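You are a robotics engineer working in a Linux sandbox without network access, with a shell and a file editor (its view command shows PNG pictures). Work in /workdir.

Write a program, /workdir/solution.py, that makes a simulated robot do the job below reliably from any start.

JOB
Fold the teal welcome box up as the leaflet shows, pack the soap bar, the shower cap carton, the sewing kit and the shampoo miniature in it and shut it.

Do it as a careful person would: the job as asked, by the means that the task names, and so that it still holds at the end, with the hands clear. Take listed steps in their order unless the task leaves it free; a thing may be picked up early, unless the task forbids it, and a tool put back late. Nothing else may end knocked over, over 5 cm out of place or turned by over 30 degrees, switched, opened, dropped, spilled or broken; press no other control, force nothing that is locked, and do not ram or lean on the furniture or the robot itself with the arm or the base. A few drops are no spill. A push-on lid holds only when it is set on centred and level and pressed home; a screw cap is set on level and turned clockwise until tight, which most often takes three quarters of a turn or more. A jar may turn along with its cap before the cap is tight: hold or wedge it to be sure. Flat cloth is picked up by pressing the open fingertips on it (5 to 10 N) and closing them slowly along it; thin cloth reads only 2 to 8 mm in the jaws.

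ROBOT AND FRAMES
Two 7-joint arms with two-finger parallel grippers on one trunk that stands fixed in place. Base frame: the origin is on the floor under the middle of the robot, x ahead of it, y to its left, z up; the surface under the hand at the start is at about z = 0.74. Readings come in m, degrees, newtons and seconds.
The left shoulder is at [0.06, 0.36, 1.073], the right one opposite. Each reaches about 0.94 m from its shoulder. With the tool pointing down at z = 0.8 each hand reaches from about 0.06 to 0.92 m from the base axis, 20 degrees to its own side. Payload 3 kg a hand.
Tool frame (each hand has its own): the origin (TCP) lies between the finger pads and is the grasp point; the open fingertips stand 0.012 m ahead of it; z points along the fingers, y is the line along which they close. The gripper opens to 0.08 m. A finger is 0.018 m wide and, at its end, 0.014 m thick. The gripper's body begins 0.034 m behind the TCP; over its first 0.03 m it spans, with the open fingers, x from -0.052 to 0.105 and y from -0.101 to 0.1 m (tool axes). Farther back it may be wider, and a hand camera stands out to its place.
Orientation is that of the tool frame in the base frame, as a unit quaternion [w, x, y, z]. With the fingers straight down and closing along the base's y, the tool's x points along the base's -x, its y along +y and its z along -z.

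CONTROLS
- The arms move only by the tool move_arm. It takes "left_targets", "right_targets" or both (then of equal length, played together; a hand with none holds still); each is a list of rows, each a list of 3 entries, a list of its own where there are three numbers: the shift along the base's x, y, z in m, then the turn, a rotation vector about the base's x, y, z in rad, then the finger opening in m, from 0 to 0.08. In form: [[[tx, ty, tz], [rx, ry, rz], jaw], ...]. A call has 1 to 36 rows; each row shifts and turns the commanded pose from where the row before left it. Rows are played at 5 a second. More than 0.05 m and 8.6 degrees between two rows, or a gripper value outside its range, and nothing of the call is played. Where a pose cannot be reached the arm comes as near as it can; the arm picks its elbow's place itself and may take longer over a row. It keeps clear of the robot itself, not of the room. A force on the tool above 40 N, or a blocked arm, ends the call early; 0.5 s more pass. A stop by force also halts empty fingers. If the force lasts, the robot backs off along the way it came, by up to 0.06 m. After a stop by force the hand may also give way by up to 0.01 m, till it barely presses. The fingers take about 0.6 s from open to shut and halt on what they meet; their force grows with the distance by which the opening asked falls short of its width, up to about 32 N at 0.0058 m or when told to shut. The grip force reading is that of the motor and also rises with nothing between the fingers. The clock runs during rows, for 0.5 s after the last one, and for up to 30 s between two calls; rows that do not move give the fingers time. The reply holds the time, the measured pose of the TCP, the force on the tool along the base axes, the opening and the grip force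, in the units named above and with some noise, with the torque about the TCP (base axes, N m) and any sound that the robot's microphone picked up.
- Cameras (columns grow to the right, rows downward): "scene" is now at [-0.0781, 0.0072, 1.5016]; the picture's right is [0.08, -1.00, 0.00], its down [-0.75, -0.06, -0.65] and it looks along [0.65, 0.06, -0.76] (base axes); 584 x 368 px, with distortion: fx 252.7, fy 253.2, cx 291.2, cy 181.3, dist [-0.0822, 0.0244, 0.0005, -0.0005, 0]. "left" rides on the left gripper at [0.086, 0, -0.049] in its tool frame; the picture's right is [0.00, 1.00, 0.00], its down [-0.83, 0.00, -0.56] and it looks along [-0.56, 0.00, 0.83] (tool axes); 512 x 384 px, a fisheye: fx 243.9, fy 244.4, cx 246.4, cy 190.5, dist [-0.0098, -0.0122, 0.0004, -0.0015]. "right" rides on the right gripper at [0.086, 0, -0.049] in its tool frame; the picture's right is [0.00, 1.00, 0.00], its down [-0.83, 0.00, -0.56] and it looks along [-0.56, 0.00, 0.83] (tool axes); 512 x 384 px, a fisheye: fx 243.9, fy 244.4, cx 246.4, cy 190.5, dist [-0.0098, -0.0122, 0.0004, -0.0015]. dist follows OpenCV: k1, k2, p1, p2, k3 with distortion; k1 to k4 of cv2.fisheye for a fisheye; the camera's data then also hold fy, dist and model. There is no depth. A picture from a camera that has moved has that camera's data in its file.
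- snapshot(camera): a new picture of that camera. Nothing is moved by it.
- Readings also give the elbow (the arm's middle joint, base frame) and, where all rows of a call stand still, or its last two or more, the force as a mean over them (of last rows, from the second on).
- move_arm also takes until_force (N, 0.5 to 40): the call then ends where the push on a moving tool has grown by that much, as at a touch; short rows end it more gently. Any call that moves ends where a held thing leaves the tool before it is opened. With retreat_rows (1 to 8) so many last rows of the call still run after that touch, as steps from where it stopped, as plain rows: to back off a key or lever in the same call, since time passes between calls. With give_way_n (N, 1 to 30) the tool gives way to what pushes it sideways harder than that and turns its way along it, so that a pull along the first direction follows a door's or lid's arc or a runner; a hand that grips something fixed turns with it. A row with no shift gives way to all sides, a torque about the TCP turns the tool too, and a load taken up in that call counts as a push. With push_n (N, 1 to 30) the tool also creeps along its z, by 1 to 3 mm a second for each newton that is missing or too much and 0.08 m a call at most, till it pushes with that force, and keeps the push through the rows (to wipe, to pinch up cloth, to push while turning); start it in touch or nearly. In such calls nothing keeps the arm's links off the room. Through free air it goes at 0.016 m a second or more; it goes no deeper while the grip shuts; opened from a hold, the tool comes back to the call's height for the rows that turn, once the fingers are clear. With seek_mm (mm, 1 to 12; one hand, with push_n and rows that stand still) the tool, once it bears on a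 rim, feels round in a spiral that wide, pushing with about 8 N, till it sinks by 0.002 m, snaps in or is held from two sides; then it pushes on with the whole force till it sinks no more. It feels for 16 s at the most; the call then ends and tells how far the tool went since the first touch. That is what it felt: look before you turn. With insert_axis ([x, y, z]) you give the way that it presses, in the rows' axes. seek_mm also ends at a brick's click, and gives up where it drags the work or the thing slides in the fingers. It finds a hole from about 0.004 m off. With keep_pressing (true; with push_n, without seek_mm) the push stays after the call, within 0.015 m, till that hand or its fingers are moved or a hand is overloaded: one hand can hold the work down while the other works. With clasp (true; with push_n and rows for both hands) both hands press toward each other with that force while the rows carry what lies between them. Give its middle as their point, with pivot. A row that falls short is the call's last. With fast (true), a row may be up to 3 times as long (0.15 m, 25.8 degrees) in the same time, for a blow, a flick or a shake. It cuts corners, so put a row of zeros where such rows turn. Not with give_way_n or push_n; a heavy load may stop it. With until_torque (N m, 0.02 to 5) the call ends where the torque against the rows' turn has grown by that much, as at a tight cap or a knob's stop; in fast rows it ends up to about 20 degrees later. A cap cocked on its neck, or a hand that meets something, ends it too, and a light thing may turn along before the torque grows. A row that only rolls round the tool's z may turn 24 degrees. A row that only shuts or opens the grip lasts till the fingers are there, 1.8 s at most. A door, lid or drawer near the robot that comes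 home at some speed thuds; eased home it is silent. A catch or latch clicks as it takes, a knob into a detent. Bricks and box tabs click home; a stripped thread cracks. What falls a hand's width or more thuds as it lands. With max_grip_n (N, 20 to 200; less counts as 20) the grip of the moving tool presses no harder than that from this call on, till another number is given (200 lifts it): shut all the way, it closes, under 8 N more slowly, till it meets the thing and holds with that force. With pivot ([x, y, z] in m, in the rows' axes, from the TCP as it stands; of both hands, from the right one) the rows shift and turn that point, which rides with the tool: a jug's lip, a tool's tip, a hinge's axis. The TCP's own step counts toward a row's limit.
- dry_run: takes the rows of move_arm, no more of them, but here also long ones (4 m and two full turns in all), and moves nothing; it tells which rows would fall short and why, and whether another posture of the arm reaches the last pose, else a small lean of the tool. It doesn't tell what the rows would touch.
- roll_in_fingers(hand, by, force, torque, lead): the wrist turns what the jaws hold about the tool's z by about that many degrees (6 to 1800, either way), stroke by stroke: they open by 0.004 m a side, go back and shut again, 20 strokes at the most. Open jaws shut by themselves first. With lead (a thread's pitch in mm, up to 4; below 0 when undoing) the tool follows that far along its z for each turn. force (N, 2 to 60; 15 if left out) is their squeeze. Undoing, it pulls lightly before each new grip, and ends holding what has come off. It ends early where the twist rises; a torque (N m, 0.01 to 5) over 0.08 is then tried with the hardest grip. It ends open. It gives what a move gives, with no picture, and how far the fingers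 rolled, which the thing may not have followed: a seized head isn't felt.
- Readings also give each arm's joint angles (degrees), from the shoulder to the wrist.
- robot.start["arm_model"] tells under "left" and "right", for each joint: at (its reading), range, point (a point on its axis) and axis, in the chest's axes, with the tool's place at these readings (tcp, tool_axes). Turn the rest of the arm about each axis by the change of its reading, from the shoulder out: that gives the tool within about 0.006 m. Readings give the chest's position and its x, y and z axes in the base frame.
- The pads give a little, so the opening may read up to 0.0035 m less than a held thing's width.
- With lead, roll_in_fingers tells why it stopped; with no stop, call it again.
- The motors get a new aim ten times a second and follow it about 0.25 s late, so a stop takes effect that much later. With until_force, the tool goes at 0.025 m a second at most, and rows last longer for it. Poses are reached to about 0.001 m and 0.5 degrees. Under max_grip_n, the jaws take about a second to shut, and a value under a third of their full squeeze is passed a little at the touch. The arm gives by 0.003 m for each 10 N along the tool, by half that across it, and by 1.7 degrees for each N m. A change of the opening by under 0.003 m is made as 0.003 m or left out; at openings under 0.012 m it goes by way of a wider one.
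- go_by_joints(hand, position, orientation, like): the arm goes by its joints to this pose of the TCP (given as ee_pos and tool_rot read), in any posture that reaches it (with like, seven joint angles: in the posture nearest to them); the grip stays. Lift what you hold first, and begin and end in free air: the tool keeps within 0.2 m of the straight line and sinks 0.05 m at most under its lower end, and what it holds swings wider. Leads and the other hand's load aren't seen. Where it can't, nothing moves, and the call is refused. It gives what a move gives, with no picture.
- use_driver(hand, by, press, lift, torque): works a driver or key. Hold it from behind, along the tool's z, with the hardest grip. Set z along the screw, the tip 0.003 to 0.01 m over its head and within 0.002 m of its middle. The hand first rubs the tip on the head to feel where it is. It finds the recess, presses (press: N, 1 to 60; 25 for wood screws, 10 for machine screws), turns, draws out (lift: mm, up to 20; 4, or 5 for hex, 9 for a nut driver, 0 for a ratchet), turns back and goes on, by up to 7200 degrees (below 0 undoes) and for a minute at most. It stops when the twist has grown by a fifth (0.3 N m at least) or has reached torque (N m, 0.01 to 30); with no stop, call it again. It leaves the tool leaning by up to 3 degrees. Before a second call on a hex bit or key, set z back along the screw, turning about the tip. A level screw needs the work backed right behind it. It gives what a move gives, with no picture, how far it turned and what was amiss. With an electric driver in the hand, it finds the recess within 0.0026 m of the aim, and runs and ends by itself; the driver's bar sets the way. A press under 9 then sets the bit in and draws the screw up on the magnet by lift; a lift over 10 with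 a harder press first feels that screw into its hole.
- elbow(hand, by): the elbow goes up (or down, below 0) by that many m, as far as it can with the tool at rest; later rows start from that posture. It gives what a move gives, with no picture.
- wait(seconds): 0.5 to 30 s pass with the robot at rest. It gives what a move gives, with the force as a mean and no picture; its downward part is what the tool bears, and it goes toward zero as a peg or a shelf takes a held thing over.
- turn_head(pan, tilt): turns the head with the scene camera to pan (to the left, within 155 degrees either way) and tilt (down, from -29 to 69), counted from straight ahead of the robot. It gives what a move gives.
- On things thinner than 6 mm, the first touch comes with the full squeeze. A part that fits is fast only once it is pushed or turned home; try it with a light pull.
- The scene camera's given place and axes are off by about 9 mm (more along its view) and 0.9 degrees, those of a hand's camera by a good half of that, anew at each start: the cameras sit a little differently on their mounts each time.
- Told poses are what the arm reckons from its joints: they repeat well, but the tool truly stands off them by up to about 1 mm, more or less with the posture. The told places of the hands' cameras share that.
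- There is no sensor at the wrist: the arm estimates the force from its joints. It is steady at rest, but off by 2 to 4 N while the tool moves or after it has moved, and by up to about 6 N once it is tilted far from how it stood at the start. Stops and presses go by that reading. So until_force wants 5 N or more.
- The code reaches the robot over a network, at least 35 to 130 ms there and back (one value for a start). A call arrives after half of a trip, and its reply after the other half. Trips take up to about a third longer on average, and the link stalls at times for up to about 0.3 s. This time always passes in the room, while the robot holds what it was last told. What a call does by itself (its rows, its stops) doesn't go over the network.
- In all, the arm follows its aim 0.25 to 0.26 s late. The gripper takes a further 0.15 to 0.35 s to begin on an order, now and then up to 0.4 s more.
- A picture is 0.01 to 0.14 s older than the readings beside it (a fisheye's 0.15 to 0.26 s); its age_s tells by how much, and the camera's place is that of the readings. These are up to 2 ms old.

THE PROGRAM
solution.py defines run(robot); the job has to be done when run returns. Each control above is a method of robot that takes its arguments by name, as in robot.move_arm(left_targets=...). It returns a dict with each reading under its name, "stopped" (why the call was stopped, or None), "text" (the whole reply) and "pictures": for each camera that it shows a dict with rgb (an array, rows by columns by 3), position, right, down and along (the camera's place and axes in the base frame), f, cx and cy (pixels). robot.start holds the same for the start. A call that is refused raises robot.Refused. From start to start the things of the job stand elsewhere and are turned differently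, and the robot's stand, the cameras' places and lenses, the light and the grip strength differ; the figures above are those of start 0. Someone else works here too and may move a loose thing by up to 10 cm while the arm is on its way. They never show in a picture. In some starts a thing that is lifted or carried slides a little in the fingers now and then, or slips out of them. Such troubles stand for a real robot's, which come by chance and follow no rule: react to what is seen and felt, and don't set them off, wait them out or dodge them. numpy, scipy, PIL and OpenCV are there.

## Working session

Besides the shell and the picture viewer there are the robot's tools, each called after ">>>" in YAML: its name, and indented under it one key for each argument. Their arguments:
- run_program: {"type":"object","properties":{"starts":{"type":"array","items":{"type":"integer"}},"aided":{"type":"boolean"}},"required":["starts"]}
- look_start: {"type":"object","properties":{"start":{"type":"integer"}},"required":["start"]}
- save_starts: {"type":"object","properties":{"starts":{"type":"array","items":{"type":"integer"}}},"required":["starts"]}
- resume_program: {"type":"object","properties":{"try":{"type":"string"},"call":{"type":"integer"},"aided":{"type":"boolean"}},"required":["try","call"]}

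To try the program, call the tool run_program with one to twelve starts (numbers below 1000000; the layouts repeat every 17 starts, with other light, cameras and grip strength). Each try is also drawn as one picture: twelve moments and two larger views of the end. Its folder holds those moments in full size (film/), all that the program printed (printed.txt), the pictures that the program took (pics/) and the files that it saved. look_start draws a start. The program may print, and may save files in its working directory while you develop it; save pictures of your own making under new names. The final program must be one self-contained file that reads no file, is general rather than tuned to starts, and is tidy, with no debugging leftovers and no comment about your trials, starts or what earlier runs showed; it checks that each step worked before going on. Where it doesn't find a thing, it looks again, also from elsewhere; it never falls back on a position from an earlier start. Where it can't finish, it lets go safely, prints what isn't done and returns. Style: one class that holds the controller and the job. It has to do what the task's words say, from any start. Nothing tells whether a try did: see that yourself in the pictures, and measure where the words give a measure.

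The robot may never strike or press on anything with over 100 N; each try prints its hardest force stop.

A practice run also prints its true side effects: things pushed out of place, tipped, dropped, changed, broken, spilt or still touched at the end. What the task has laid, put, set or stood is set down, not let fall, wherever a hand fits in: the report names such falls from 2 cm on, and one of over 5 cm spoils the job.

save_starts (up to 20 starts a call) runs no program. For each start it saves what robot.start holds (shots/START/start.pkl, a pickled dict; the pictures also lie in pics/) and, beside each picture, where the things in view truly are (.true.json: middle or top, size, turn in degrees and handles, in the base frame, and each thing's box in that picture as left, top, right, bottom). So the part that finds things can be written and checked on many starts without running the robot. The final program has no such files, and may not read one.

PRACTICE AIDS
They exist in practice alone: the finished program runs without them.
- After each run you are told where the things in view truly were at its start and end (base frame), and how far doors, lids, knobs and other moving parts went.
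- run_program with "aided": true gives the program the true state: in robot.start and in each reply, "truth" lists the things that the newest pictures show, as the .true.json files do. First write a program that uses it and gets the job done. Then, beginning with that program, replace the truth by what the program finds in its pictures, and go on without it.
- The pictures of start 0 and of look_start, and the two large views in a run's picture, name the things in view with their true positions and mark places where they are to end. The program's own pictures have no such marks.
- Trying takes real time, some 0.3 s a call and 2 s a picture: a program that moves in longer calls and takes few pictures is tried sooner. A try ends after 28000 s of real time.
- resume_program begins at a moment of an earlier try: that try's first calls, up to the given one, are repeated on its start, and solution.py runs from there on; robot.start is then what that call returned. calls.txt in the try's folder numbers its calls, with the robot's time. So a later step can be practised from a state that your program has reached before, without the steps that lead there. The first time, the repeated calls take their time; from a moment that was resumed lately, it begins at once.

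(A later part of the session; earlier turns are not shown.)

```bash
cd /workdir; sed -n 1,520p final.py
```

```text
"""Folds the teal welcome box as its leaflet shows, packs the four amenities in it and shuts it.

The box is modelled as hinged panels. Fitting that model to the hand cameras' pictures gives its pose and every fold's angle.
"""
import contextlib
import itertools

import cv2
import numpy as np
from scipy import ndimage
from scipy.spatial.transform import Rotation

HANDS = ('left', 'right')
OTHER = {'left': 'right', 'right': 'left'}
SIGN = {'left': -1, 'right': 1}
TIP = 11.7
FINGER = 14.
HOVER = 130.
SHOULDER = np.array([60., 360])
TEAL, WOOD, TRAY = (-0.62, 0.03), (0.19, -0.26), (0.025, 0)
FLIP = np.diag([1., -1, -1])
WORKPLACE = np.array([540., -190, 200])
MAP_CORNER, MAP_CELLS, CELL = np.array([150., -750]), (190, 280), 5.
GRID = MAP_CORNER + CELL * np.moveaxis(np.indices(MAP_CELLS), 0, -1)
HALF_BLANK = [(0, -148), (45, -148), (90, -146), (125, -109), (136, -89), (138, -30), (138, 30), (136, 103), (125, 141), (125, 188),
              (75, 240), (25, 240)]
# Length, width, colour, and the place in the box with the direction in which the thing is pushed there.
ITEMS = {'soap bar': (54, 37, (0.06, -0.11), (64, 1, 0)),
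         'shower cap carton': (60, 36, (-0.19, 0.16), (-64, 1, 180)),
         'sewing kit': (56, 36, (0.28, 0.06), (0, -19, -90)),
         'shampoo miniature': (53, 31, (-0.22, -0.22), (0, 21, -90))}
ITEM_HEIGHT = 17


def rot(axis, deg):
    return Rotation.from_euler(axis, deg, degrees=True).as_matrix()


def sin(a):
    return np.sin(np.radians(a))


def cos(a):
    return np.cos(np.radians(a))


def ray(a):
    return np.array([cos(a), sin(a)])


def unit(v):
    return np.array(v) / np.linalg.norm(v)


def wrap(a):
    return (a + 180) % 360 - 180


def mirrored(points):
    return list(points) + [(-x, y) for x, y in points[::-1]]


def placed(points, poses):
    """Box-frame points in the table plane, for each of a stack of box poses."""
    x, y = np.transpose(points)
    X, Y, a = np.moveaxis(np.asarray(poses, float), -1, 0)[..., None]
    return np.stack([X + x * cos(a) - y * sin(a), Y + x * sin(a) + y * cos(a)], -1)


def project(pic, points):
    x, y, z = np.moveaxis((points - pic['origin']) @ pic['axes'], -1, 0)
    k = pic['dist']
    if pic['model'] == 'fisheye':
        r = np.hypot(x, y) + 1e-9
        t = np.minimum(np.arctan2(r, z), 1.6)
        scale = t * np.polyval([*k[3::-1], 1], t * t) / r
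        u, v = x * scale, y * scale
    else:
        a, b = x / np.maximum(z, 1), y / np.maximum(z, 1)
        r2 = a * a + b * b
        scale = np.polyval([k[4], k[1], k[0], 1], np.minimum(r2, 2.5))
        u = a * scale + 2 * k[2] * a * b + k[3] * (r2 + 2 * a * a)
        v = b * scale + 2 * k[3] * a * b + k[2] * (r2 + 2 * b * b)
    return np.stack([pic['f'] * u + pic['cx'], pic['fy'] * v + pic['cy']], -1)


def sample(image, pixels):
    return cv2.remap(image, pixels.astype(np.float32), None, cv2.INTER_LINEAR)


def mounted(pic, error):
    """The picture with its camera shifted and turned by the error of its mount."""
    turn = Rotation.from_rotvec(error[3:], degrees=True).as_matrix()
    return dict(pic, origin=pic['origin'] + pic['axes'] @ error[:3], axes=pic['axes'] @ turn)


def filled(shape, outlines):
    mask = np.zeros(shape, np.uint8)
    for outline in outlines:
        cv2.fillPoly(mask, [np.int32(outline * 16)], 1, shift=4)
    return mask


def coverage(weights, outlines):
    """The sum of a picture's weights within the outlines."""
    mask = filled(weights.shape, outlines)
    return cv2.mean(weights, mask)[0] * cv2.countNonZero(mask)


@contextlib.contextmanager
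def reported(name):
    """Prints a trouble with the named thing and goes on."""
    try:
        yield
    except RuntimeError as trouble:
        print('The %s: %s.' % (name, trouble))


def climb(score, x, steps, rounds=4):
    """A pattern search for the highest score, whose steps are halved each round."""
    best = score(x)
    for scale in 0.5 ** np.arange(rounds):
        before = None
        while best != before:
            before = best
            for step in np.r_[steps, np.negative(steps)] * scale:
                while (value := score(x + step)) > best:
                    x, best = x + step, value
    return x, best


def cut_out():
    """For each panel of the blank: its parent, a point of its crease, the direction away from that, and its outline."""
    tab = [(71, -145.7), (71, -148.5), (36, -148.5), (36, -145.7)]
    panels = {'base': (None, (0, 0), 0, mirrored([(96.5, -59.2), (96.5, 59.1)])),
              'front wall': ('base', (0, -59.2), -90, mirrored([(97.5, -59.2), (97.5, -100.2)])),
              'wall top': ('front wall', (0, -100.2), -90, mirrored([(93, -100.2), (93, -107.1)])),
              'inner wall': ('wall top', (0, -107.1), -90, mirrored([(93, -107.1), (90.4, -145.7), *tab])),
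              'back wall': ('base', (0, 59.1), 90, mirrored([(96.5, 59.1), (96.5, 100)])),
              'lid': ('back wall', (0, 100), 90, mirrored([(93, 100), (93, 208.4)])),
              'lid flap': ('lid', (0, 208.4), 90, mirrored([(87, 208.4), (75, 240.8)]))}
    wing = [(92.5, 107.3), (100, 109.3), (105, 112.8), (111.5, 119.6), (118, 129.6), (124.7, 142), (124.7, 188.8), (92.5, 201.8)]
    for side, s in SIGN.items():
        for name, parent, crease, az, outline in (
                (' side', 'base', (96.5, 0), 90 - 90 * s, [(96.5, -56), (137.7, -56), (137.7, 56), (96.5, 56)]),
                (' front ear', side + ' side', (0, -56), -90, [(100.3, -56), (100.3, -109), (125.5, -109), (135.5, -89), (135.5, -56)]),
                (' back ear', side + ' side', (0, 56), 90, [(100.3, 56), (100.3, 103.6), (125.5, 103.6), (135, 83.6), (135, 56)]),
                (' lid wing', 'lid', (92.5, 165), 90 - 90 * s, wing)):
            panels[side + name] = parent, np.multiply(crease, (s, 1)), az, np.multiply(outline, (s, 1))
    return panels


def scans(names):
    """Groups of panels whose angles are sought together, each with the angles to try. An overbent side has its ears bent back."""
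    pairs = list(itertools.product(range(0, 97, 6), repeat=2))
    if 'inner wall' in names:
        return [(names, [(a, b, c) for a, b in pairs for c in ((20, 40, 60) if b > 45 else (0,))] + [(90, 76, 104)])]
    if 'front wall' in names or 'back wall' in names:
        return [(names, pairs)]
    return [([name, name.replace('side', 'front ear'), name.replace('side', 'back ear')],
             [(a, ear, ear) for a in range(0, 101, 3) for ear in (0, -12, -24, -36) if a > 70 or not ear]) if name.endswith('side')
            else ([name], np.arange(-48 * ('ear' in name), 113, 3)[:, None]) for name in names]


PANELS = cut_out()
NAMES = list(PANELS)


class Job:
    """Lengths are in mm, angles in degrees. The box frame has x along the walls' length and y toward the lid."""

    def __init__(self, robot):
        self.robot = robot
        self.last = robot.start
        self.table = 740.4
        self.p, self.R = {}, {}
        self.jaw = {h: float(np.clip(self.width(h), 0, 80)) for h in HANDS}
        self.sync()
        self.box, self.front_spin, self.clicks, self.doubted = None, 90, 0, np.inf
        self.angle = dict.fromkeys(NAMES, 0.)
        self.aims = itertools.cycle((-57.3, -59.5, -55))
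        self.seen, self.maps, self.white, self.mount = {}, {}, {}, {}
        self.trace_blank()

    # ---- readings

    def pos(self, h):
        return np.array(self.last[h + '_ee_pos']) * 1000

    def ori(self, h):
        w, x, y, z = self.last[h + '_tool_rot']
        return Rotation.from_quat([x, y, z, w]).as_matrix()

    def force(self, h):
        return np.array(self.last[h + '_ft_force'])

    def width(self, h):
        return self.last[h + '_grip_width'] * 1000

    def squeeze(self, h):
        return self.last[h + '_grasp_force']

    def sync(self):
        for h in HANDS:
            self.p[h], self.R[h] = self.pos(h), self.ori(h)

    # ---- motion

    def play(self, tracks, step=30., turn=8., **options):
        """Plays {hand: [(position, rotation, jaw), ...]}, where None keeps a value, and tells whether it got to the end."""
        rows = {h: [] for h in tracks}
        now = {h: (self.p[h], self.R[h], self.jaw[h]) for h in tracks}
        for i in range(max(map(len, tracks.values()))):
            legs, n = {}, 1
            for h, track in tracks.items():
                goal = track[min(i, len(track) - 1)]
                goal = tuple(a if a is not None else b for a, b in zip(goal, now[h]))
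                d = goal[0] - now[h][0]
                w = Rotation.from_matrix(goal[1] @ now[h][1].T).as_rotvec()
                legs[h], now[h] = (d, w, goal[2]), goal
                n = max(n, int(np.ceil(max(np.linalg.norm(d) / step, np.degrees(np.linalg.norm(w)) / turn) - 1e-6)))
            for h, (d, w, jaw) in legs.items():
                rows[h] += [[(d / n / 1000).tolist(), (w / n).tolist(), float(jaw) / 1000]] * n
        for i in range(0, len(next(iter(rows.values()))), 36):
            self.last = self.robot.move_arm(**{h + '_targets': r[i:i + 36] for h, r in rows.items()}, **options)
            self.clicks += self.last['text'].count('click')
            done = not self.last['stopped'] and 'out of reach' not in self.last['text']
            if not done:
                break
        for h in tracks:
            self.p[h], self.R[h], self.jaw[h] = now[h]
        if not done:
            self.sync()
        return done

    def follow(self, h, track, **options):
        if not self.play({h: track}, **options) or np.linalg.norm(self.pos(h) - self.p[h]) > 20:
            raise RuntimeError('the %s hand was stopped' % h)

    def shift(self, h, d, **options):
        return self.play({h: [(self.p[h] + np.array(d, float), None, None)]}, **options)

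    def grip(self, h, jaw, **options):
        self.play({h: [(None, None, jaw)]}, **options)

    def loosen(self, h):
        if self.squeeze(h) > 2 and self.width(h) > 1:
            self.grip(h, min(self.width(h) + 14, 80))

    def wait(self, seconds):
        self.last = self.robot.wait(seconds=seconds)

    def arm(self, h, q):
        """Tool positions, rotations and Jacobians (m, rad) for a stack of postures."""
        model, start = self.robot.start['arm_model'][h], self.robot.start
        R, t = np.tile(np.eye(3), (len(q), 1, 1)), np.tile(start['chest position'], (len(q), 1))
        axes, points = [], []
        for i in range(7):
            axes.append(R @ unit(model['axis'][i]))
            points.append(R @ model['point'][i] + t)
            turn = Rotation.from_rotvec(axes[i] * np.radians(q[:, i:i + 1] - model['at'][i])).as_matrix()
            R, t = turn @ R, np.einsum('nij,nj->ni', turn, t - points[i]) + points[i]
        p = R @ model['tcp'] + t
        J = np.stack([np.c_[np.cross(a, p - o), 0.3 * a] for a, o in zip(axes, points)], 2)
        return p, R @ np.transpose(model['tool_axes']), J

    def solve(self, h, q, p, R, rounds, free=np.ones(7)):
        for _ in range(rounds):
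            at, M, J = self.arm(h, q)
            J = J * free
            miss = np.c_[p / 1000 - at, 0.3 * Rotation.from_matrix(R @ M.transpose(0, 2, 1)).as_rotvec()]
            step = np.einsum('nij,ni->nj', J, np.linalg.solve(J @ J.transpose(0, 2, 1) + 2e-4 * np.eye(6), miss[..., None])[..., 0])
            q = q + np.degrees(step) / np.maximum(1, 3 * np.abs(step).max(1, keepdims=True))
        return q, np.linalg.norm(miss, axis=1) * 1000

    def posture(self, h, poses):
        """The joint angles at the first pose from which the arm follows all poses with the most room, and that room."""
        side = -SIGN[h]
        low, high = np.transpose(self.robot.start['arm_model'][h]['range'])
        p, R = poses[0][:2]
        bearing = np.degrees(np.arctan2(p[1] - side * SHOULDER[1], p[0] - SHOULDER[0]))
        out = np.arange(-20., 61, 10)
        roll = wrap(side * (np.degrees(np.arctan2(R[1, 0], R[0, 0])) - bearing) - 135) - 45
        q = np.array([[-side * bearing - o, 35, o, 120, o, 40, roll] for o in out])
        q, _ = self.solve(h, q, p, R, 14, np.arange(7) > 0)
        q[:, 6] = wrap(q[:, 6] + 45) - 45
        first, room = q, np.full(len(q), 30.)
        for goal, M in (pose[:2] for pose in poses):
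            w = Rotation.from_matrix(M @ R.T).as_rotvec()
            n = int(max(np.linalg.norm(goal - p) / 60, np.linalg.norm(w) / 0.3)) + 1
            for k in np.arange(1, n + 1) / n:
                q, miss = self.solve(h, q, p + (goal - p) * k, Rotation.from_rotvec(w * k).as_matrix() @ R, 4)
                room = np.min([room, (q - low).min(1), (high - q).min(1), 20 + 0.4 * q[:, 5], 130 - abs(q[:, 4]), q[:, 3] - 25, 30 - 10 * miss], 0)
            p, R = goal, M
        best = np.argmax(room - 0.1 * abs(out - 10))
        return first[best], room[best]

    def above(self, pose):
        return np.r_[pose[0][:2], max(pose[0][2], self.table + HOVER)], pose[1]

    def room(self, h, poses):
        return self.posture(h, [self.above(poses[0]), *poses])[1]

    def hover(self, h, *poses):
        """Up and across to above the first pose, in a posture that suits all of them."""
        (above, R), jaw = self.above(poses[0]), poses[0][2]
        joints = self.posture(h, [(above, R), *poses])[0]
        self.loosen(h)
        self.shift(h, [0, 0, max(0, self.table + HOVER - self.p[h][2])], max_grip_n=200)
        x, y, z, w = Rotation.from_matrix(R).as_quat()
        try:
            self.last = self.robot.go_by_joints(hand=h, position=(above / 1000).tolist(), orientation=[w, x, y, z], like=joints.tolist())
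        except self.robot.Refused as why:
            raise RuntimeError(why)
        self.p[h], self.R[h] = above, R
        if self.last['stopped']:
            self.sync()
            raise RuntimeError('the %s hand was stopped on its way' % h)
        if jaw is not None and abs(jaw - self.jaw[h]) > 1:
            self.grip(h, jaw)

    def travel(self, h, *poses):
        self.hover(h, *poses)
        self.follow(h, poses[:1], step=20)

    def park(self, h):
        home = np.array([450., -SIGN[h] * 510, self.table + 240])
        if np.linalg.norm(self.pos(h) - home) > 10:
            self.hover(h, (home, rot('z', -SIGN[h] * 100) @ FLIP, 80))

    # ---- box frame

    def world(self, x, y, z):
        return np.r_[self.box[:2], self.table] + rot('z', self.box[2]) @ np.array([x, y, z], float)

    def local(self, p):
        return rot('z', self.box[2]).T @ (p - np.r_[self.box[:2], self.table])

    def at(self, xyz, az, lean=0., spin=0., inward=0., jaw=None):
        """Fingers down with the hand's top leaning toward az, where spin 0 has the camera. The point of the fingertips' plane that lies
        `inward` of the tool's axis, away from az, comes to xyz."""
        leaning = rot('z', self.box[2] + az) @ rot('y', lean)
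        return self.world(*xyz) - leaning @ [-inward, 0, -TIP], leaning @ rot('z', spin) @ FLIP, jaw

    # ---- seeing

    def trace_blank(self):
        """Points along all panels' outlines with their outward normals, and a raster of which panel lies where."""
        self.raster = np.full((600, 600), -1, np.int32)
        rows = []
        for k, (_, _, _, outline) in enumerate(PANELS.values()):
            outline = np.array(outline, float)
            cv2.fillPoly(self.raster, [np.int32((outline[:, ::-1] + 300) * 16)], k, shift=4)
            way = np.sign(cv2.contourArea(np.float32(outline), True))
            for a, b in zip(outline, np.roll(outline, -1, 0)):
                n = int(np.ceil(np.linalg.norm(b - a) / 5))
                rows += [(*(a + (b - a) * (i + 0.5) / n), 0, *(way * unit(b - a)[::-1] * [1, -1]), 0, k) for i in range(n)]
        self.rim, self.normal, owner = np.hsplit(np.array(rows), [3, 6])
        self.owner = np.int32(owner[:, 0])
        neighbour = self.panel_at(self.rim + 2 * self.normal)
        self.cut, self.crease = neighbour < 0, np.maximum(neighbour, self.owner)
        self.rim += 1.2 * self.normal * ~self.cut[:, None]

    def panel_at(self, points):
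        cells = np.int32(np.clip(points[..., :2] + 300.5, 0, 599))
        return self.raster[cells[..., 0], cells[..., 1]]

    def frames(self, x):
        """Each panel's rotation and shift from the flat blank to the base frame; x holds the box's pose and then the panels' angles."""
        turns = Rotation.from_rotvec([np.r_[ray(az - 90), 0] * a for (_, _, az, _), a in zip(PANELS.values(), x[3:])], degrees=True).as_matrix()
        R, t = {None: rot('z', x[2])}, {None: np.r_[x[:2], self.table + 1.5]}
        for (name, (parent, crease, _, _)), turn in zip(PANELS.items(), turns):
            R[name] = R[parent] @ turn
            t[name] = t[parent] + (R[parent] - R[name])[:, :2] @ crease
        return np.array([R[name] for name in NAMES]), np.array([t[name] for name in NAMES])

    def edges(self, x, pic):
        """The rim points where the picture should turn from teal to something else: their panels, their places on these, their
        pixels and the direction of that turn."""
        R, t = self.frames(x)
        eye = np.einsum('kij,ki->kj', R, pic['origin'] - t)
        sight = eye[self.owner] - self.rim
        open_cut = self.cut & ((sight * self.normal).sum(1) > 0.25 * np.linalg.norm(sight, axis=1))
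        near, far = np.flatnonzero(self.cut | (x[3 + self.crease] > 45) & (sight[:, 2] < 0)), np.flatnonzero(open_cut)
        k = np.r_[near, far]
        face = np.sign(np.r_[sight[near, 2:], -sight[far, 2:]]) * [0, 0, 1.5]
        owner, spots = self.owner[k], self.rim[k] + face + 0.5 * open_cut[k, None] * self.normal[k]
        points, along, outward = (np.einsum('nij,nj->ni', R[owner], v) + t[owner] for v in (
            spots, spots + np.cross(self.normal[k], [0, 0, 1]), spots + np.where(open_cut[k, None], -face, self.normal[k])))
        ends = np.einsum('kij,nki->nkj', R, points[:, None] - t) - eye
        reach = -eye[:, 2] / ends[..., 2]
        hit = self.panel_at(eye + reach[..., None] * ends) == np.arange(len(NAMES))
        hidden = (hit & (reach > 0) & (reach < 0.985) & (owner[:, None] != np.arange(len(NAMES)))).any(1)
        pixels = project(pic, points)
        across = (project(pic, along) - pixels)[:, ::-1] * [1, -1]
        across *= np.sign((across * (project(pic, outward) - pixels)).sum(1, keepdims=True))
        keep = ~hidden & (np.linalg.norm(across, axis=1) > 0.2) & (sample(pic['valid'], pixels[None])[0] > 0.99)
        return owner[keep], spots[keep], pixels[keep], across[keep]

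    def contrast(self, image, pixels, across, offsets):
        """How much the image falls off across the edges, at these offsets from them."""
        across = across / np.linalg.norm(across, axis=1, keepdims=True)
        points = pixels[:, None] + across[:, None] * np.array(offsets)[:, None]
        return sum(side * sample(image, points + (across[:, ::-1] * [k, -k] - 1.2 * side * across)[:, None])
                   for side in (1, -1) for k in (-2, 0, 2)) / 3

    def silhouette(self, x, pic):
        R, t = self.frames(x)
        points = np.einsum('nij,nj->ni', R[self.owner], self.rim) + t[self.owner]
        return np.split(project(pic, points), np.flatnonzero(np.diff(self.owner)) + 1)

    def overlap(self, x, pics):
        return sum(coverage(pic['teal'], self.silhouette(x, pic)) for pic in pics)

    def likeness(self, x, pics):
        total = self.overlap(x, pics)
        for pic in pics:
            _, _, pixels, across = self.edges(x, pic)
            if len(pixels):
                total += 3 * np.clip(self.contrast(pic['teal'], pixels, across, [-1.5, 0, 1.5]).max(1), 0, 0.8) @ np.linalg.norm(across, axis=1)
        return total

    def adjust(self, h, x, pics, spread):
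        """Least squares on the edges for the box's pose, the panels' angles and the camera's mount; also counts the edge points found."""
        x = prior = np.r_[x, self.mount.get(h, np.zeros(6))]
        known = np.diag(1. / np.square([*spread, *([0.4] * 3 + [0.08] * 3 if h in self.mount else [2.5, 2.5, 5.5] + [0.14] * 3)]))
        for span in (8, 6, 5, 4, 3, 3, 2.5, 2.5):
            offsets = np.arange(-span, span + 0.1, 0.25)
            A, b, found = known.copy(), known @ (prior - x), []
            nudged = [x, *(x + 0.01 * np.eye(len(x)))]
            frames = [self.frames(y) for y in nudged]
            for pic in pics:
                owner, spots, pixels, across = self.edges(x, mounted(pic, x[-6:]))
                if not len(pixels):
                    continue
                contrast, fine = (self.contrast(pic[kind], pixels, across, offsets) for kind in ('teal', 'dye'))
                best = np.argmax(contrast * np.exp(-0.5 * (offsets / span) ** 2), 1)
                near = abs(offsets - offsets[best, None]) < 2.1
                peak = np.maximum(fine - 0.6 * (fine * near).max(1, keepdims=True), 1e-6) * near
                miss = peak @ offsets / peak.sum(1)
                strength = np.clip(contrast[np.arange(len(best)), best] - 0.35, 0, 0.6) / 0.6
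                weight = strength / (1 + (3 * miss / span) ** 2) / 2.5
                moved = np.array([project(mounted(pic, y[-6:]), np.einsum('nij,nj->ni', R[owner], spots) + t[owner])
                                  for y, (R, t) in zip(nudged, frames)])
                J = np.einsum('kni,ni->nk', moved[1:] - moved[0], across / np.linalg.norm(across, axis=1, keepdims=True)) / 0.01
                A, b = A + J.T * weight @ J, b + J.T * weight @ miss
                found.append((strength > 0.3) & (abs(miss) < 1.5))
            x = x + np.linalg.solve(A, b)
        return x[:-6], x[-6:], sum(f.sum() for f in found)

    def misfit(self, x, pic):
        """How many pixels well within the box's silhouette, or next to it, have the wrong colour: their shares of the silhouette."""
        mask = filled(pic['teal'].shape, self.silhouette(x, pic))
        depth = ndimage.distance_transform_edt(mask) - ndimage.distance_transform_edt(1 - mask)
        inner, outer = (depth > 2) & (depth < 10) & (pic['valid'] > 0), (depth < -2) & (depth > -10) & (pic['valid'] > 0)
        return [(pic['teal'][ring] * sign > 0).sum() / (ring.sum() + 1) for ring, sign in ((inner, -1), (outer, 1))]

    def search(self, pics):
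        """The pose of the box that suits the pictures best, wherever it lies on the table."""
        teal = sum(sample(pic['teal'], project(pic, np.dstack([GRID, np.full(MAP_CELLS, self.table)]))) for pic in pics) > 0
        labels, _ = ndimage.label(ndimage.binary_opening(teal, iterations=4))
        sizes = np.bincount(labels.ravel())[1:] * CELL ** 2
        starts = [np.r_[GRID[labels == k + 1].mean(0) - 30 * ray(yaw + 90), yaw, list(self.angle.values())]
                  for k in np.flatnonzero(sizes > 12000) for yaw in range(0, 360, 30)]
        if not starts:
            return None
        steps = np.eye(len(starts[0]))[:3] * [[12], [12], [8]]
        return max((climb(lambda x: self.overlap(x, pics), x, steps, 3) for x in starts), key=lambda found: found[1])[0][:3]

    def fit(self, h, pics, pose, names=()):
        """Finds the box near the pose, with the named panels at any angle; tells whether the pictures bear that out."""
        if pose is None:
            return False
        seen = [mounted(pic, self.mount.get(h, np.zeros(6))) for pic in pics]

        def slid(x):
            return climb(lambda x: self.overlap(x, seen), x, np.eye(len(x))[:3] * [[8], [8], [4]])[0]

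        def folded(x):
            for group, angles in scans(names):
                trials = np.tile(x, (len(angles), 1))
                trials[:, [3 + NAMES.index(name) for name in group]] = angles
                x = max(trials, key=lambda x: self.likeness(x, seen))
            return x

        x = np.r_[pose, list(self.angle.values())]
        x = folded(slid(max(folded(slid(x)), folded(x), key=lambda x: self.likeness(slid(x), seen))))
        spread = [20, 20, 10] + [15 if name in names else 0.01 if name in ('base', 'wall top', 'inner wall') else 2.5 if abs(a) > 3 else 0.3
                                 for name, a in self.angle.items()]
        x, mount, found = self.adjust(h, x, pics, spread)
        misfit = np.mean([self.misfit(x, mounted(pic, mount)) for pic in pics], 0)
        if found < 30 * len(pics) or misfit[0] > 0.5 or misfit[1] > 0.3:
            return False
        self.box, self.angle = x[:3], dict(zip(NAMES, x[3:]))
        self.mount.setdefault(h, mount)
        return True

    def picture(self, camera):
        return self.develop(camera, self.robot.snapshot(camera=camera)['pictures'][camera])

    def develop(self, camera, pic):
        """Adds the camera's frame, the colours as logarithms of red and blue over green with white at zero, and how teal each pixel is."""
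        rgb = np.float32(pic['rgb'])
        colour = np.log((rgb[..., ::2] + 8) / (rgb[..., 1:2] + 8))
        card = (colour[..., 0] < -0.3) & (abs(colour[..., 1]) < 0.2) & (rgb[..., 1] > 70)
        if card.sum() > self.white.get(camera, (0, 300))[1]:
            self.white[camera] = np.median(colour[card], 0) - np.float32(TEAL), card.sum()
        colour -= self.white.get(camera, (0, 0))[0]
        valid = np.float32(ndimage.minimum_filter(ndimage.maximum_filter(rgb.max(2), 5), 15, mode='constant') > 16)
        return dict(pic, origin=np.array(pic['position']) * 1000, axes=np.transpose([pic['right'], pic['down'], pic['along']]),
                    colour=colour, valid=valid, teal=np.clip((-colour[..., 0] - 0.12) / 0.3, -1, 1),
                    dye=(rgb[..., 1] + 8) * (1 - np.exp(colour[..., 0] - WOOD[0])))

    def view(self, h, xy, bearing, away, height=160):
        """A picture of xy, with the camera at about this bearing and distance from it, or as nearly so as there is room."""
        choices = itertools.product((0, 25, -25, 50, -50, 180, 155, -155, 130, -130), (0, 22, -22, 44, -44), (0, -60, 60, 120))
        for turn, twist, more in sorted(choices, key=lambda c: 50 * abs(sin(c[0])) + abs(c[0]) / 9 + 0.6 * abs(c[1]) + 0.35 * abs(c[2])):
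            spot = xy + (away + more) * ray(bearing + turn) - 86 * ray(bearing + turn + twist)
            pose = np.r_[spot, self.table + height], rot('z', bearing + turn + twist) @ FLIP, 80
            if (np.linalg.norm(spot - self.pos(OTHER[h])[:2]) > 250 and self.clearance('tall', spot) > 125 and self.clearance('edge', spot) > -90
```

```bash
cd /workdir; sed -n 520,900p final.py
```

```text
            if (np.linalg.norm(spot - self.pos(OTHER[h])[:2]) > 250 and self.clearance('tall', spot) > 125 and self.clearance('edge', spot) > -90
                    and self.room(h, [pose]) > 8):
                with contextlib.suppress(RuntimeError):
                    self.hover(h, pose)
                    return self.picture(h)
        raise RuntimeError('the %s camera could not be brought over the work' % h)

    def locate(self, h, *names):
        """Measures the box's pose and the named panels' angles, from across their crease and from along it. A camera's first look
        has more views, which tell how it sits on its mount."""
        for turn in (0, 45, -45):
            creases = [PANELS[name][1:3] for name in names or ['back wall']]
            xy, bearing = self.world(*np.mean([crease for crease, _ in creases], 0), 0)[:2], self.box[2] + creases[0][1] + turn
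            views = [(0, 170, 160), (90, 110, 160)] if h in self.mount else [(0, 170, 160), (120, 110, 230), (240, 130, 170)]
            pics = [self.view(h, xy, bearing + more, away, height + 60 * ('lid' in names)) for more, away, height in views]
            if self.fit(h, pics, self.box, names) or self.fit(h, pics, self.search(pics), names):
                return
        raise RuntimeError('the box was not recognised')

    def patches(self, pic, name):
        """The hulls of the patches that have a thing's colour and stand out from their surroundings, for warmer and colder light."""
        own, colours = ITEMS[name][2], (TEAL, WOOD, TRAY, *(item[2] for item in ITEMS.values()))
        for warmth in (0, 1, 2, -1):
            colour = cv2.blur(pic['colour'], (3, 3)) - warmth * np.float32([0.012, -0.03])
            nearest = np.min([np.linalg.norm(colour - other, axis=2) for other in colours], 0)
            mask = (np.linalg.norm(colour - own, axis=2) <= np.minimum(nearest, 0.22)) & (pic['rgb'].max(2) > 45)
            labels = ndimage.label(ndimage.binary_opening(mask, np.ones((3, 3))), np.ones((3, 3)))[0]
            for k in 1 + np.flatnonzero(np.bincount(labels.ravel())[1:] > 60):
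                hull = cv2.convexHull(np.float32(np.argwhere(labels == k)[:, ::-1]))
                blob = filled(mask.shape, [hull])
                rim = cv2.dilate(blob, None, iterations=4) > cv2.dilate(blob, None, iterations=2)
                if rim.any() and np.percentile(np.linalg.norm(colour[rim] - np.median(colour[labels == k], 0), axis=1), 30) > 0.07:
                    yield hull

    def spot(self, h, pic, name, near):
        """A thing's place, its turn and the height of its underside, or None if the picture does not show it near that point."""
        length, width = ITEMS[name][:2]
        pic = mounted(pic, self.mount[h])
        cells = project(pic, np.dstack([GRID, np.full(MAP_CELLS, self.table + ITEM_HEIGHT)]))
        corners = np.array([(x, y) for x in (-0.5, 0, 0.5) for y in (-0.5, 0, 0.5)]) * [length, width]

        def match(x):
            points = [np.c_[placed(corners, x[:3]), np.full(len(corners), self.table + x[3] + z)] for z in (0, ITEM_HEIGHT)]
            outline = cv2.convexHull(np.float32(project(pic, np.vstack(points))))
            shared = cv2.intersectConvexConvex(outline, hull)[0]
            return shared / (cv2.contourArea(outline) + cv2.contourArea(hull) - shared) * (-3 < x[3] < 45)

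        found, best = None, 0.62
        for hull in self.patches(pic, name):
            inside = sample(filled(pic['teal'].shape, [hull]), cells) > 0
            if not (0.5 < inside.sum() * CELL ** 2 / (length * width) < 4 and np.linalg.norm(GRID[inside].mean(0) - near) < 200
                    and self.maps['edge'][inside].min() > -25 and self.maps['tall'][inside].mean() > 0):
                continue
            x = max((np.r_[GRID[inside].mean(0), yaw, 3.5] for yaw in range(0, 180, 15)), key=match)
            sight = pic['origin'] - [*x[:2], self.table + 12]
            steps = np.r_[np.diag([4, 4, 8, 0])[:3], [np.r_[6 * sight[:2] / sight[2], 0, 6]]]
            x, share = climb(match, x, steps, 5)
            if x[3] < 12:
                x, share = climb(match, x + steps[3] * (3.5 - x[3]) / 6, steps[:3] / 2)
            else:
                share -= 0.04
            if share > best:
                found, best = x, share
        return found

    def seek(self, name):
        """Looks for a thing where it was last, then on the tray, in the box and all over the table; also gives the things around it."""
        tray = GRID.reshape(-1, 2)[np.argmin(np.where(self.maps['tall'] > 0, self.maps['things'], 0))]
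        table = GRID[10::40, 20::40][self.maps['edge'][10::40, 20::40] > 0]
        last = self.seen.get(name, tray)
        for k, xy in enumerate([last, last, tray, tray, self.box[:2], *sorted(table, key=lambda xy: np.linalg.norm(xy - last))]):
            h = 'left' if xy[1] > -270 else 'right'
            boxed = np.linalg.norm(xy - self.box[:2]) < 100
            self.park(OTHER[h])
            with contextlib.suppress(RuntimeError):
                pic = self.view(h, xy, 180 + SIGN[h] * 70 * (k % 2), 60 if boxed else 120, 160 - 25 * (k % 2))
                item = self.spot(h, pic, name, xy)
                if boxed and not self.fit(h, [pic], self.box):
                    self.locate(h)
                if item is not None:
                    others = {other: self.spot(h, pic, other, xy) for other in ITEMS if other != name}
                    others = {other: pose for other, pose in others.items() if pose is not None}
                    self.seen.update({thing: pose[:2] for thing, pose in {name: item, **others}.items()})
                    return item, others
        raise RuntimeError('the %s was not found' % name)

    def chart(self, pic, pose):
        """Maps the distances to the table's edge, to whatever lies on it and to what stands at its rim; pic shows the blank at pose."""
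        pixels = project(pic, np.dstack([GRID + pose[:2] - self.box[:2], np.full(MAP_CELLS, self.table)]))
        warmth, light = sample(pic['colour'], pixels) @ [1, -1], sample(pic['rgb'], pixels).sum(2)
        gap = CELL * ndimage.distance_transform_edt(1 - filled(MAP_CELLS, [(placed(mirrored(HALF_BLANK), self.box) - MAP_CORNER)[:, ::-1] / CELL]))
        near = (gap > 15) & (gap < 60)
        wood = ndimage.binary_opening((warmth > 0.62 * np.median(warmth[near])) & (light > 0.5 * np.median(light[near])), iterations=3)
        labels = ndimage.label(wood | (gap < 12))[0]
        wood &= labels == labels[gap == 0][0]
        table = filled(MAP_CELLS, [cv2.convexHull(np.int32(np.argwhere(wood)[:, ::-1]))])
        things = ndimage.binary_opening((table > 0) & ~wood & (gap > 12), iterations=5)
        labels = ndimage.label(things)[0]
        rim = ndimage.binary_dilation(table == 0, iterations=3, border_value=1) & (GRID[..., 0] > pose[0])
        for name, free in (('edge', ndimage.binary_erosion(table, iterations=4)), ('things', ~things),
                           ('tall', ~(things & np.isin(labels, labels[rim])))):
            self.maps[name] = CELL * (ndimage.distance_transform_edt(free) - ndimage.distance_transform_edt(~free))

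    def clearance(self, name, points):
        cells = np.clip(np.int32((points - MAP_CORNER) / CELL + 0.5), 0, np.subtract(MAP_CELLS, 1))
        return self.maps[name][cells[..., 0], cells[..., 1]]

    def crowding(self, name, points, poses, margin):
        """How far the worst of the box-frame points falls short of the margin in a map, for each of the box poses."""
        return np.maximum(0, margin - self.clearance(name, placed(points, poses)).min(-1))

    # ---- handling card

    def hold(self, h, xy, az, lean=30, jaw=70, force=26, z=3, push=0):
        """Presses the card on the table with the fingertips' outer edges at xy, and pushes it away from az."""
        def pose(height):
            return self.at((*xy, z + height), az, lean, 0, -8.7, jaw)

        self.travel(h, pose(9))
        self.play({h: [pose(-4)]}, step=2)
        for _ in range(6):
            miss = self.force(h) - np.r_[push * ray(self.box[2] + az), force]
            if np.linalg.norm(miss) < 4:
                break
            self.shift(h, np.clip(miss * [0.25, 0.25, 0.33], -5, 5), step=2)
            if self.pos(h)[2] < pose(-6)[0][2]:
                raise RuntimeError('the %s hand slid off what it was to hold' % h)

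    def release(self, h, height=80):
        self.play({h: [(self.pos(h) + [0, 0, 2], None, None)]}, step=6)
        self.shift(h, [0, 0, height])

    def fold_panel(self, h, hinge, az, length, start, angle, push):
        """One finger pins the card behind the crease while the other's pad takes the panel from start to angle."""
        out = np.r_[ray(az), 0]
        flat = not start
        crease = heel = min(64, (76 if flat else 89 if start < 40 else 82) - length * cos(start))
        overlap = 1.7 if flat else min(length * sin(start) - 2, 11)
        jaw = heel + length - FINGER if flat else 80
        level, bias = 0, np.array([0., 0, -7])

        def brush(r, z):
            return self.at(np.r_[hinge, z + FINGER * sin(4)] + out * r, az, 4, spin, -jaw / 2, jaw)

        def pose(lean, width, load=1.):
            p, R, _ = self.at(np.r_[hinge, 3 + level] - out * heel, az, lean, spin, width / 2 + FINGER)
            return p + load * bias, R, jaw

        def edge(a, slack=0.):
            """The lean and the opening that hold the panel at a."""
            r, z = crease + length * cos(a) + 1.5 * sin(a), length * sin(a) - (0 if flat else 1.5 + 1.5 * cos(a))
            lean = np.degrees(np.arctan2(z, r) - np.arcsin(overlap / np.hypot(r, z)))
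            way = max(a, 90 + lean)
            r, z = r - overlap * cos(way), z - overlap * sin(way)
            return -np.degrees(np.arctan2(z, r)), min(np.hypot(r, z) - FINGER + slack, 80)

        def free(a, slack=0., load=1.):
            lean, width = edge(a, slack)
            return pose(lean, width, load)[:2] + (width,)

        def move(track, gain=0.2):
            self.follow(h, track, step=2, turn=1.5, max_grip_n=20)
            miss = self.force(h) - rot('z', self.box[2]) @ (push * out + [0, 0, 21 if flat else 18])
            bias[:] += np.clip(gain * miss * [0.6, 0.6, 1], -3, 3)

        def dwell(lean, width, load=1.):
            return [pose(lean + d, width, load) for d in (0.1, -0.1, 0.1, 0)]

        rooms = {}
        for spin in (90, -90):
            rooms[spin] = self.room(h, [pose(edge(a)[0], edge(a)[1]) for a in (start, min(angle, 110))]) - cos(self.box[2] + az + spin)
        spin = max(rooms, key=rooms.get)
        if flat:
            self.travel(h, brush(length + 7, 4), pose(*edge(angle)))
            self.play({h: [brush(length + 7, -2.5)]}, step=2)
            level = self.pos(h)[2] - brush(0, 0)[0][2]
            self.play({h: [brush(length + 7, level + 1), brush(length + 1, level + 0.7), brush(length - 3, level + 0.7)]}, step=2)
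            if push < 5:
                self.box[:2] = self.world(*(-3 * out))[:2]
            lean = 1.8
            move([pose(2.5, jaw, 0), pose(lean, jaw)], 0.35)
        else:
            lean = edge(start)[0]
            self.travel(h, pose(lean, jaw, -1), pose(*edge(min(angle, 110))))
            move([pose(lean, jaw)], 0.35)
        if start < 40:
            for _ in range(6):
                move([pose(lean, self.width(h) - 1)], 0.35)
                jaw -= 3.01
                move(dwell(lean, self.width(h) - 1))
                if self.squeeze(h) > (6 if flat else 2):
                    break
            crease += self.width(h) - edge(start)[1] - (0 if flat else 1)
            top = min(angle, 40)
            angles = start + (top - start) * np.linspace(0, 1, round((top - start) / 4.4) + 1) ** 0.8
            for a0, a in zip(angles, angles[1:]):
                track = []
                if self.squeeze(h) - 2.5 * (edge(a0)[1] - edge(a)[1]) < (5 if flat else 1):
                    jaw -= 3.01
                    track = dwell(*edge(a0))[:3]
                move(track + [pose(*edge(a))])
                if flat and self.squeeze(h) < 1.5:
                    raise RuntimeError('the edge slipped off the pad')
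        if flat:
            self.wait(6)
            lean, jaw = edge(angle)[0], self.width(h)
            track = []
            for load in (0.8, 0.5):
                jaw = min(jaw + 3.01, 80)
                track += dwell(lean, jaw, load)
            self.play({h: track + [pose(lean, jaw, -0.5)]}, step=3)
        else:
            for part in np.array_split(np.linspace(max(start, 40), angle, 5 + int(angle - max(start, 40)) // 3)[1:], 4):
                move([free(a) for a in part])
            self.wait(10)
            rest = 0.55 * angle
            back = [free(a) for a in np.linspace(angle, rest, 12)[1:]]
            self.play({h: back + [free(rest, 4, 0.9), free(rest, 8, 0.7), free(rest, 8, 0.5), free(rest, 8, 0)]}, step=5)

    def set_panel(self, h, name, goal, hinge, az, length, push=8):
        """Works a panel until it stands at the goal by itself; a crease keeps about 0.6 of the angle that it was held at."""
        for tries_left in range(8, -1, -1):
            start = self.angle[name] if length * sin(self.angle[name]) > 3.8 else 0
            if start >= goal - 5:
                return
            if not tries_left:
                raise RuntimeError('the %s does not stay up' % name)
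            angle = 38 if not start else min(goal / 0.585, 98 if start < 25 and length > 40 else 176)
            with reported(name):
                self.fold_panel(h, hinge, az, length, start, angle, push)
            self.locate(h, name)

    def workplace(self, s=0):
        """The pose nearest to the handiest one that leaves room for the work, and for raising side s if that is given."""
        shifts = np.moveaxis(np.mgrid[-40:81:5, -70:41:5, 0:1], 0, -1).reshape(-1, 3)
        poses = WORKPLACE + shifts
        table = mirrored([(96, 59), (96, -59), (146, 165), (9, 262), (9, -168)]) + [(160 * s, 0)]
        low = mirrored(HALF_BLANK + [(20, -180), (160, -80)])
        high = mirrored([(193, 133), (193, 197), (240, 73), (240, -73), (101, 300)])
        stretch = np.maximum(0, np.linalg.norm(poses[:, :2] - SHOULDER, axis=1) - 760) * (not s)
        cost = (self.crowding('edge', table, poses, 12 if s else 0) ** 2 + self.crowding('things', low, poses, 12) ** 2
                + self.crowding('tall', high, poses, 15) ** 2 + 4 * stretch ** 2 + (0.01 if s else 0.15) * (shifts ** 2).sum(1))
        return poses[np.argmin(cost)]

    def route(self, s, goal):
        """Box poses from here to the goal that keep clear: a slide, a turn about the blank's middle, and a slide."""
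        here, there = placed([(0, 45)], [self.box, goal])[:, 0]
        turn = wrap(goal[2] - self.box[2])
        t = np.linspace(0, 1, 21)
        routes = []
        for way in (turn, turn - np.copysign(360, turn)):
            yaw = self.box[2] + way * np.interp(t, [0.2, 0.8], [0, 1])
            for via in there + np.moveaxis(np.mgrid[-120:121:30, -150:121:30], 0, -1).reshape(-1, 2):
                middle = np.transpose([np.interp(t, [0, 0.2, 0.8, 1], [a, b, b, c]) for a, b, c in zip(here, via, there)])
                routes.append(np.c_[middle - 45 * ray(yaw + 90).T, yaw])
        routes = np.array(routes)
        hand = [(197 * s, 32), (197 * s, -32), (96 * s, 115), (96 * s, -115)]
        cost = (self.crowding('things', mirrored(HALF_BLANK), routes, 25) ** 2 + self.crowding('tall', hand, routes, 25) ** 2
                + 0.1 * self.crowding('edge', [(0, 45)], routes, 120) ** 2).sum(1)
        return routes[np.argmin(cost + np.linalg.norm(np.diff(routes, axis=1), axis=2).sum(1))]

    def astray(self, goal, slack):
        return np.linalg.norm(goal[:2] - self.box[:2]) > slack or abs(wrap(goal[2] - self.box[2])) > 0.4 * slack

    def slide(self, s, goal, slack, *panels):
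        """Takes the box by its upright side s and slides it to the goal, with a new grip where the wrist's turn runs out."""
        h, az = 'right', 90 - 90 * s

        def track(spin):
            poses = [(np.r_[placed([(96.5 * s, 0)], pose)[0], self.table + 25 + TIP], rot('z', pose[2] + az + spin) @ FLIP, None) for pose in route]
            return [(poses[0][0] - [0, 0, 3], poses[0][1], None)] + poses + [(poses[-1][0] - [0, 0, 3], poses[-1][1], None)]

        for tries_left in range(5, -1, -1):
            if not self.astray(goal, slack):
                return
            if not tries_left:
                raise RuntimeError('the box could not be brought to a handy place')
            route = self.route(s, goal)
            while len(route) > 8 and max(self.room(h, track(spin)) for spin in (90, -90)) < 4:
                route = route[:-3]
            poses = max(track(90), track(-90), key=lambda poses: self.room(h, poses))
            self.travel(h, poses[0][:2] + (36,), *poses)
            self.grip(h, 0, max_grip_n=20)
            if 1.2 < self.width(h) < 5 and self.play({h: poses}, step=15, turn=5):
                self.box = route[-1]
            self.grip(h, 36)
            self.locate(h, *panels)

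    def put_back(self):
        """Returns a box that has crept away under the work to where both hands reach it well."""
        self.park('left')
        with reported('box'):
            self.slide(1, self.workplace(), 20)
        self.park('right')

    def fold_ear(self, h, s, t, angle):
        """Sweeps an ear round its crease with the shut fingers; s and t are the signs of its x and y."""
        def pose(a, z):
            face = np.clip(a + 25, -10, 120)
            az = np.degrees(np.arctan2(t * sin(face), s * cos(face)))
            return self.at((s * (97.5 - 40 * sin(a)), t * (56 + 40 * cos(a)), z), az, np.interp(a, [0, 90], [8, 15]), 0, 0, 0)

        sweep = [pose(a, np.interp(a, [-10, 70, angle], [9, 16, 7])) for a in np.linspace(-65, angle, 26)]
        self.travel(h, *sweep[::5])
        self.follow(h, sweep, step=8)
        self.wait(10)
        self.follow(h, [pose(a, 7) for a in np.linspace(angle, 50, 6)[1:]] + [pose(50, 70)], step=12)

    def front(self, q, lean, inward, jaw):
        """A pose at the front wall's middle, jaws across it; q is the distance out from its crease and the height."""
        return self.at((0, -59.2 - q[0], q[1]), -90, lean, self.front_spin, inward, jaw)

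    def face(self, wall, bend, s, top=None):
        """The point of the inner wall's outer face at s from its crease, for the front wall's angle and the bend beyond it."""
        top = max(bend / 2, bend - 14) if top is None else top
        return [0, 1.5] + 41 * ray(wall) + 6.9 * ray(wall + top) + s * ray(wall + bend) + 1.5 * ray(wall + bend - 90)

    def break_front(self):
        """With the base held down, a leaning pad lifts the kinked front by its edge, so that the lowest crease gives."""
        wall, bend = self.angle['front wall'], self.angle['wall top'] + self.angle['inner wall']
        overlap = min(45.8 * sin(bend) + 41 * sin(wall) - 2.4, 18)

        def lift(more_wall, more_bend, lean, spent, gap):
            a, b = wall + more_wall, bend + more_bend
            return self.front(self.face(a, b, 38.9, bend + more_bend / 2) - (overlap - spent) * ray(max(90 - lean, a + b)) + [gap, 0], lean, -20, 40)

        rise = [lift(*row) for row in ((0, 0, 10, 0, 8), (0, 0, 10, 0, -2), (7, 9, 18, 1, -2), (14, 18, 25, 2, -1.5), (25, 18, 25, 2, -1),
                                       (40, 18, 25, 0, 0), (58, 18, 25, -4, 0))]
        self.travel('left', *rise[::3])
        for pose in rise[1:]:
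            self.follow('left', [pose], step=4)
        self.wait(6)
        self.follow('left', [lift(40, 14, 25, 0, 0), lift(25, 8, 25, 0, 12)], step=6)

    def raise_front(self):
        """Pushes the front up with the back of a finger, then lays the inner wall over with the fingertips."""
        h = 'left'
        wall, bend = self.angle['front wall'], self.angle['wall top'] + self.angle['inner wall']

        def behind(wall, bend, lean, gap=0):
            return self.front(self.face(wall, bend, 38.9) - 8 * ray(max(90, wall + bend)) + [gap, 0], lean, 20.5, 13)

        rise = [behind(wall, bend, 15, 12), behind(wall + 10, bend + 12, 15), behind(max(wall + 10, 70), bend + 20, 18), behind(88, 50, 20),
                behind(92, 55, 22)]
        self.hover(h, *rise[::2], self.front((-4, 6), -12, 0, 0))
        self.hold('right', (0, 88), 90)
        self.follow(h, rise[:1], step=20)
        self.follow(h, rise, step=5)
        self.follow(h, [self.front(self.face(91, bend, 33, top) - [0, down], 89 - bend, 20.5, 13)
                        for top, bend, down in ((42, 68, 1), (50, 78, 3), (58, 88, 5))], step=3)
        for row in ((86, 21, 2, 0, 14), (92, 23, 10, 0, 14), (105, 25, 10, 1, 7)):
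            self.straddle(*row)

    def catch_front(self):
        """Takes up a front that has sprung open: the outer finger pushes it upright, then the inner one comes down on the inner wall."""
        wall = min(self.angle['front wall'], 60)
        reach = max(self.face(wall, self.angle['wall top'], 0, self.angle['wall top'])[0], 41 * cos(wall) + 2)
        rise = [self.front(q, 30, -40, 80) for q in ((reach + 10, 12), (reach - 10, 12), (12, 18), (1, 27))]
        self.hover('left', *rise[::3], self.front((-4, 6), -12, 0, 0))
        self.hold('right', (0, 88), 90)
        self.follow('left', rise[:1], step=15)
        self.follow('left', rise, step=4, turn=2)
        for lean, jaw in ((30, 70), (30, 60), (30, 51), (31, 42), (25, 39), (20, 36)):
            self.pinch((1, 27), lean, -jaw / 2, jaw)

    def straddle(self, bend, s, lean, down, clear):
        """One finger bears on the inner wall at s from its crease while the other stays clear outside the front wall."""
        q = self.face(91, bend, s, 90)
        jaw = (clear - q[0]) / cos(lean)
        self.pinch(q - [0, down], lean, jaw / 2, jaw)

    def pinch(self, q, lean, inward, jaw, most=20):
        """A step of the fingers at the front, with time for the jaws to follow. Card that gives under the grip ends a call early."""
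        track, blocked = [self.front(q, lean + d, inward, jaw) for d in (0.1, -0.1, 0.1, 0)], 0
        while not self.play({'left': track}, step=3, max_grip_n=most):
            blocked += 1 if 'held thing' in self.last['text'] else 4
            if blocked > 7:
                self.grip('left', 80)
                raise RuntimeError('the fingers were stopped at the front wall')

    def lock_front(self, short):
```

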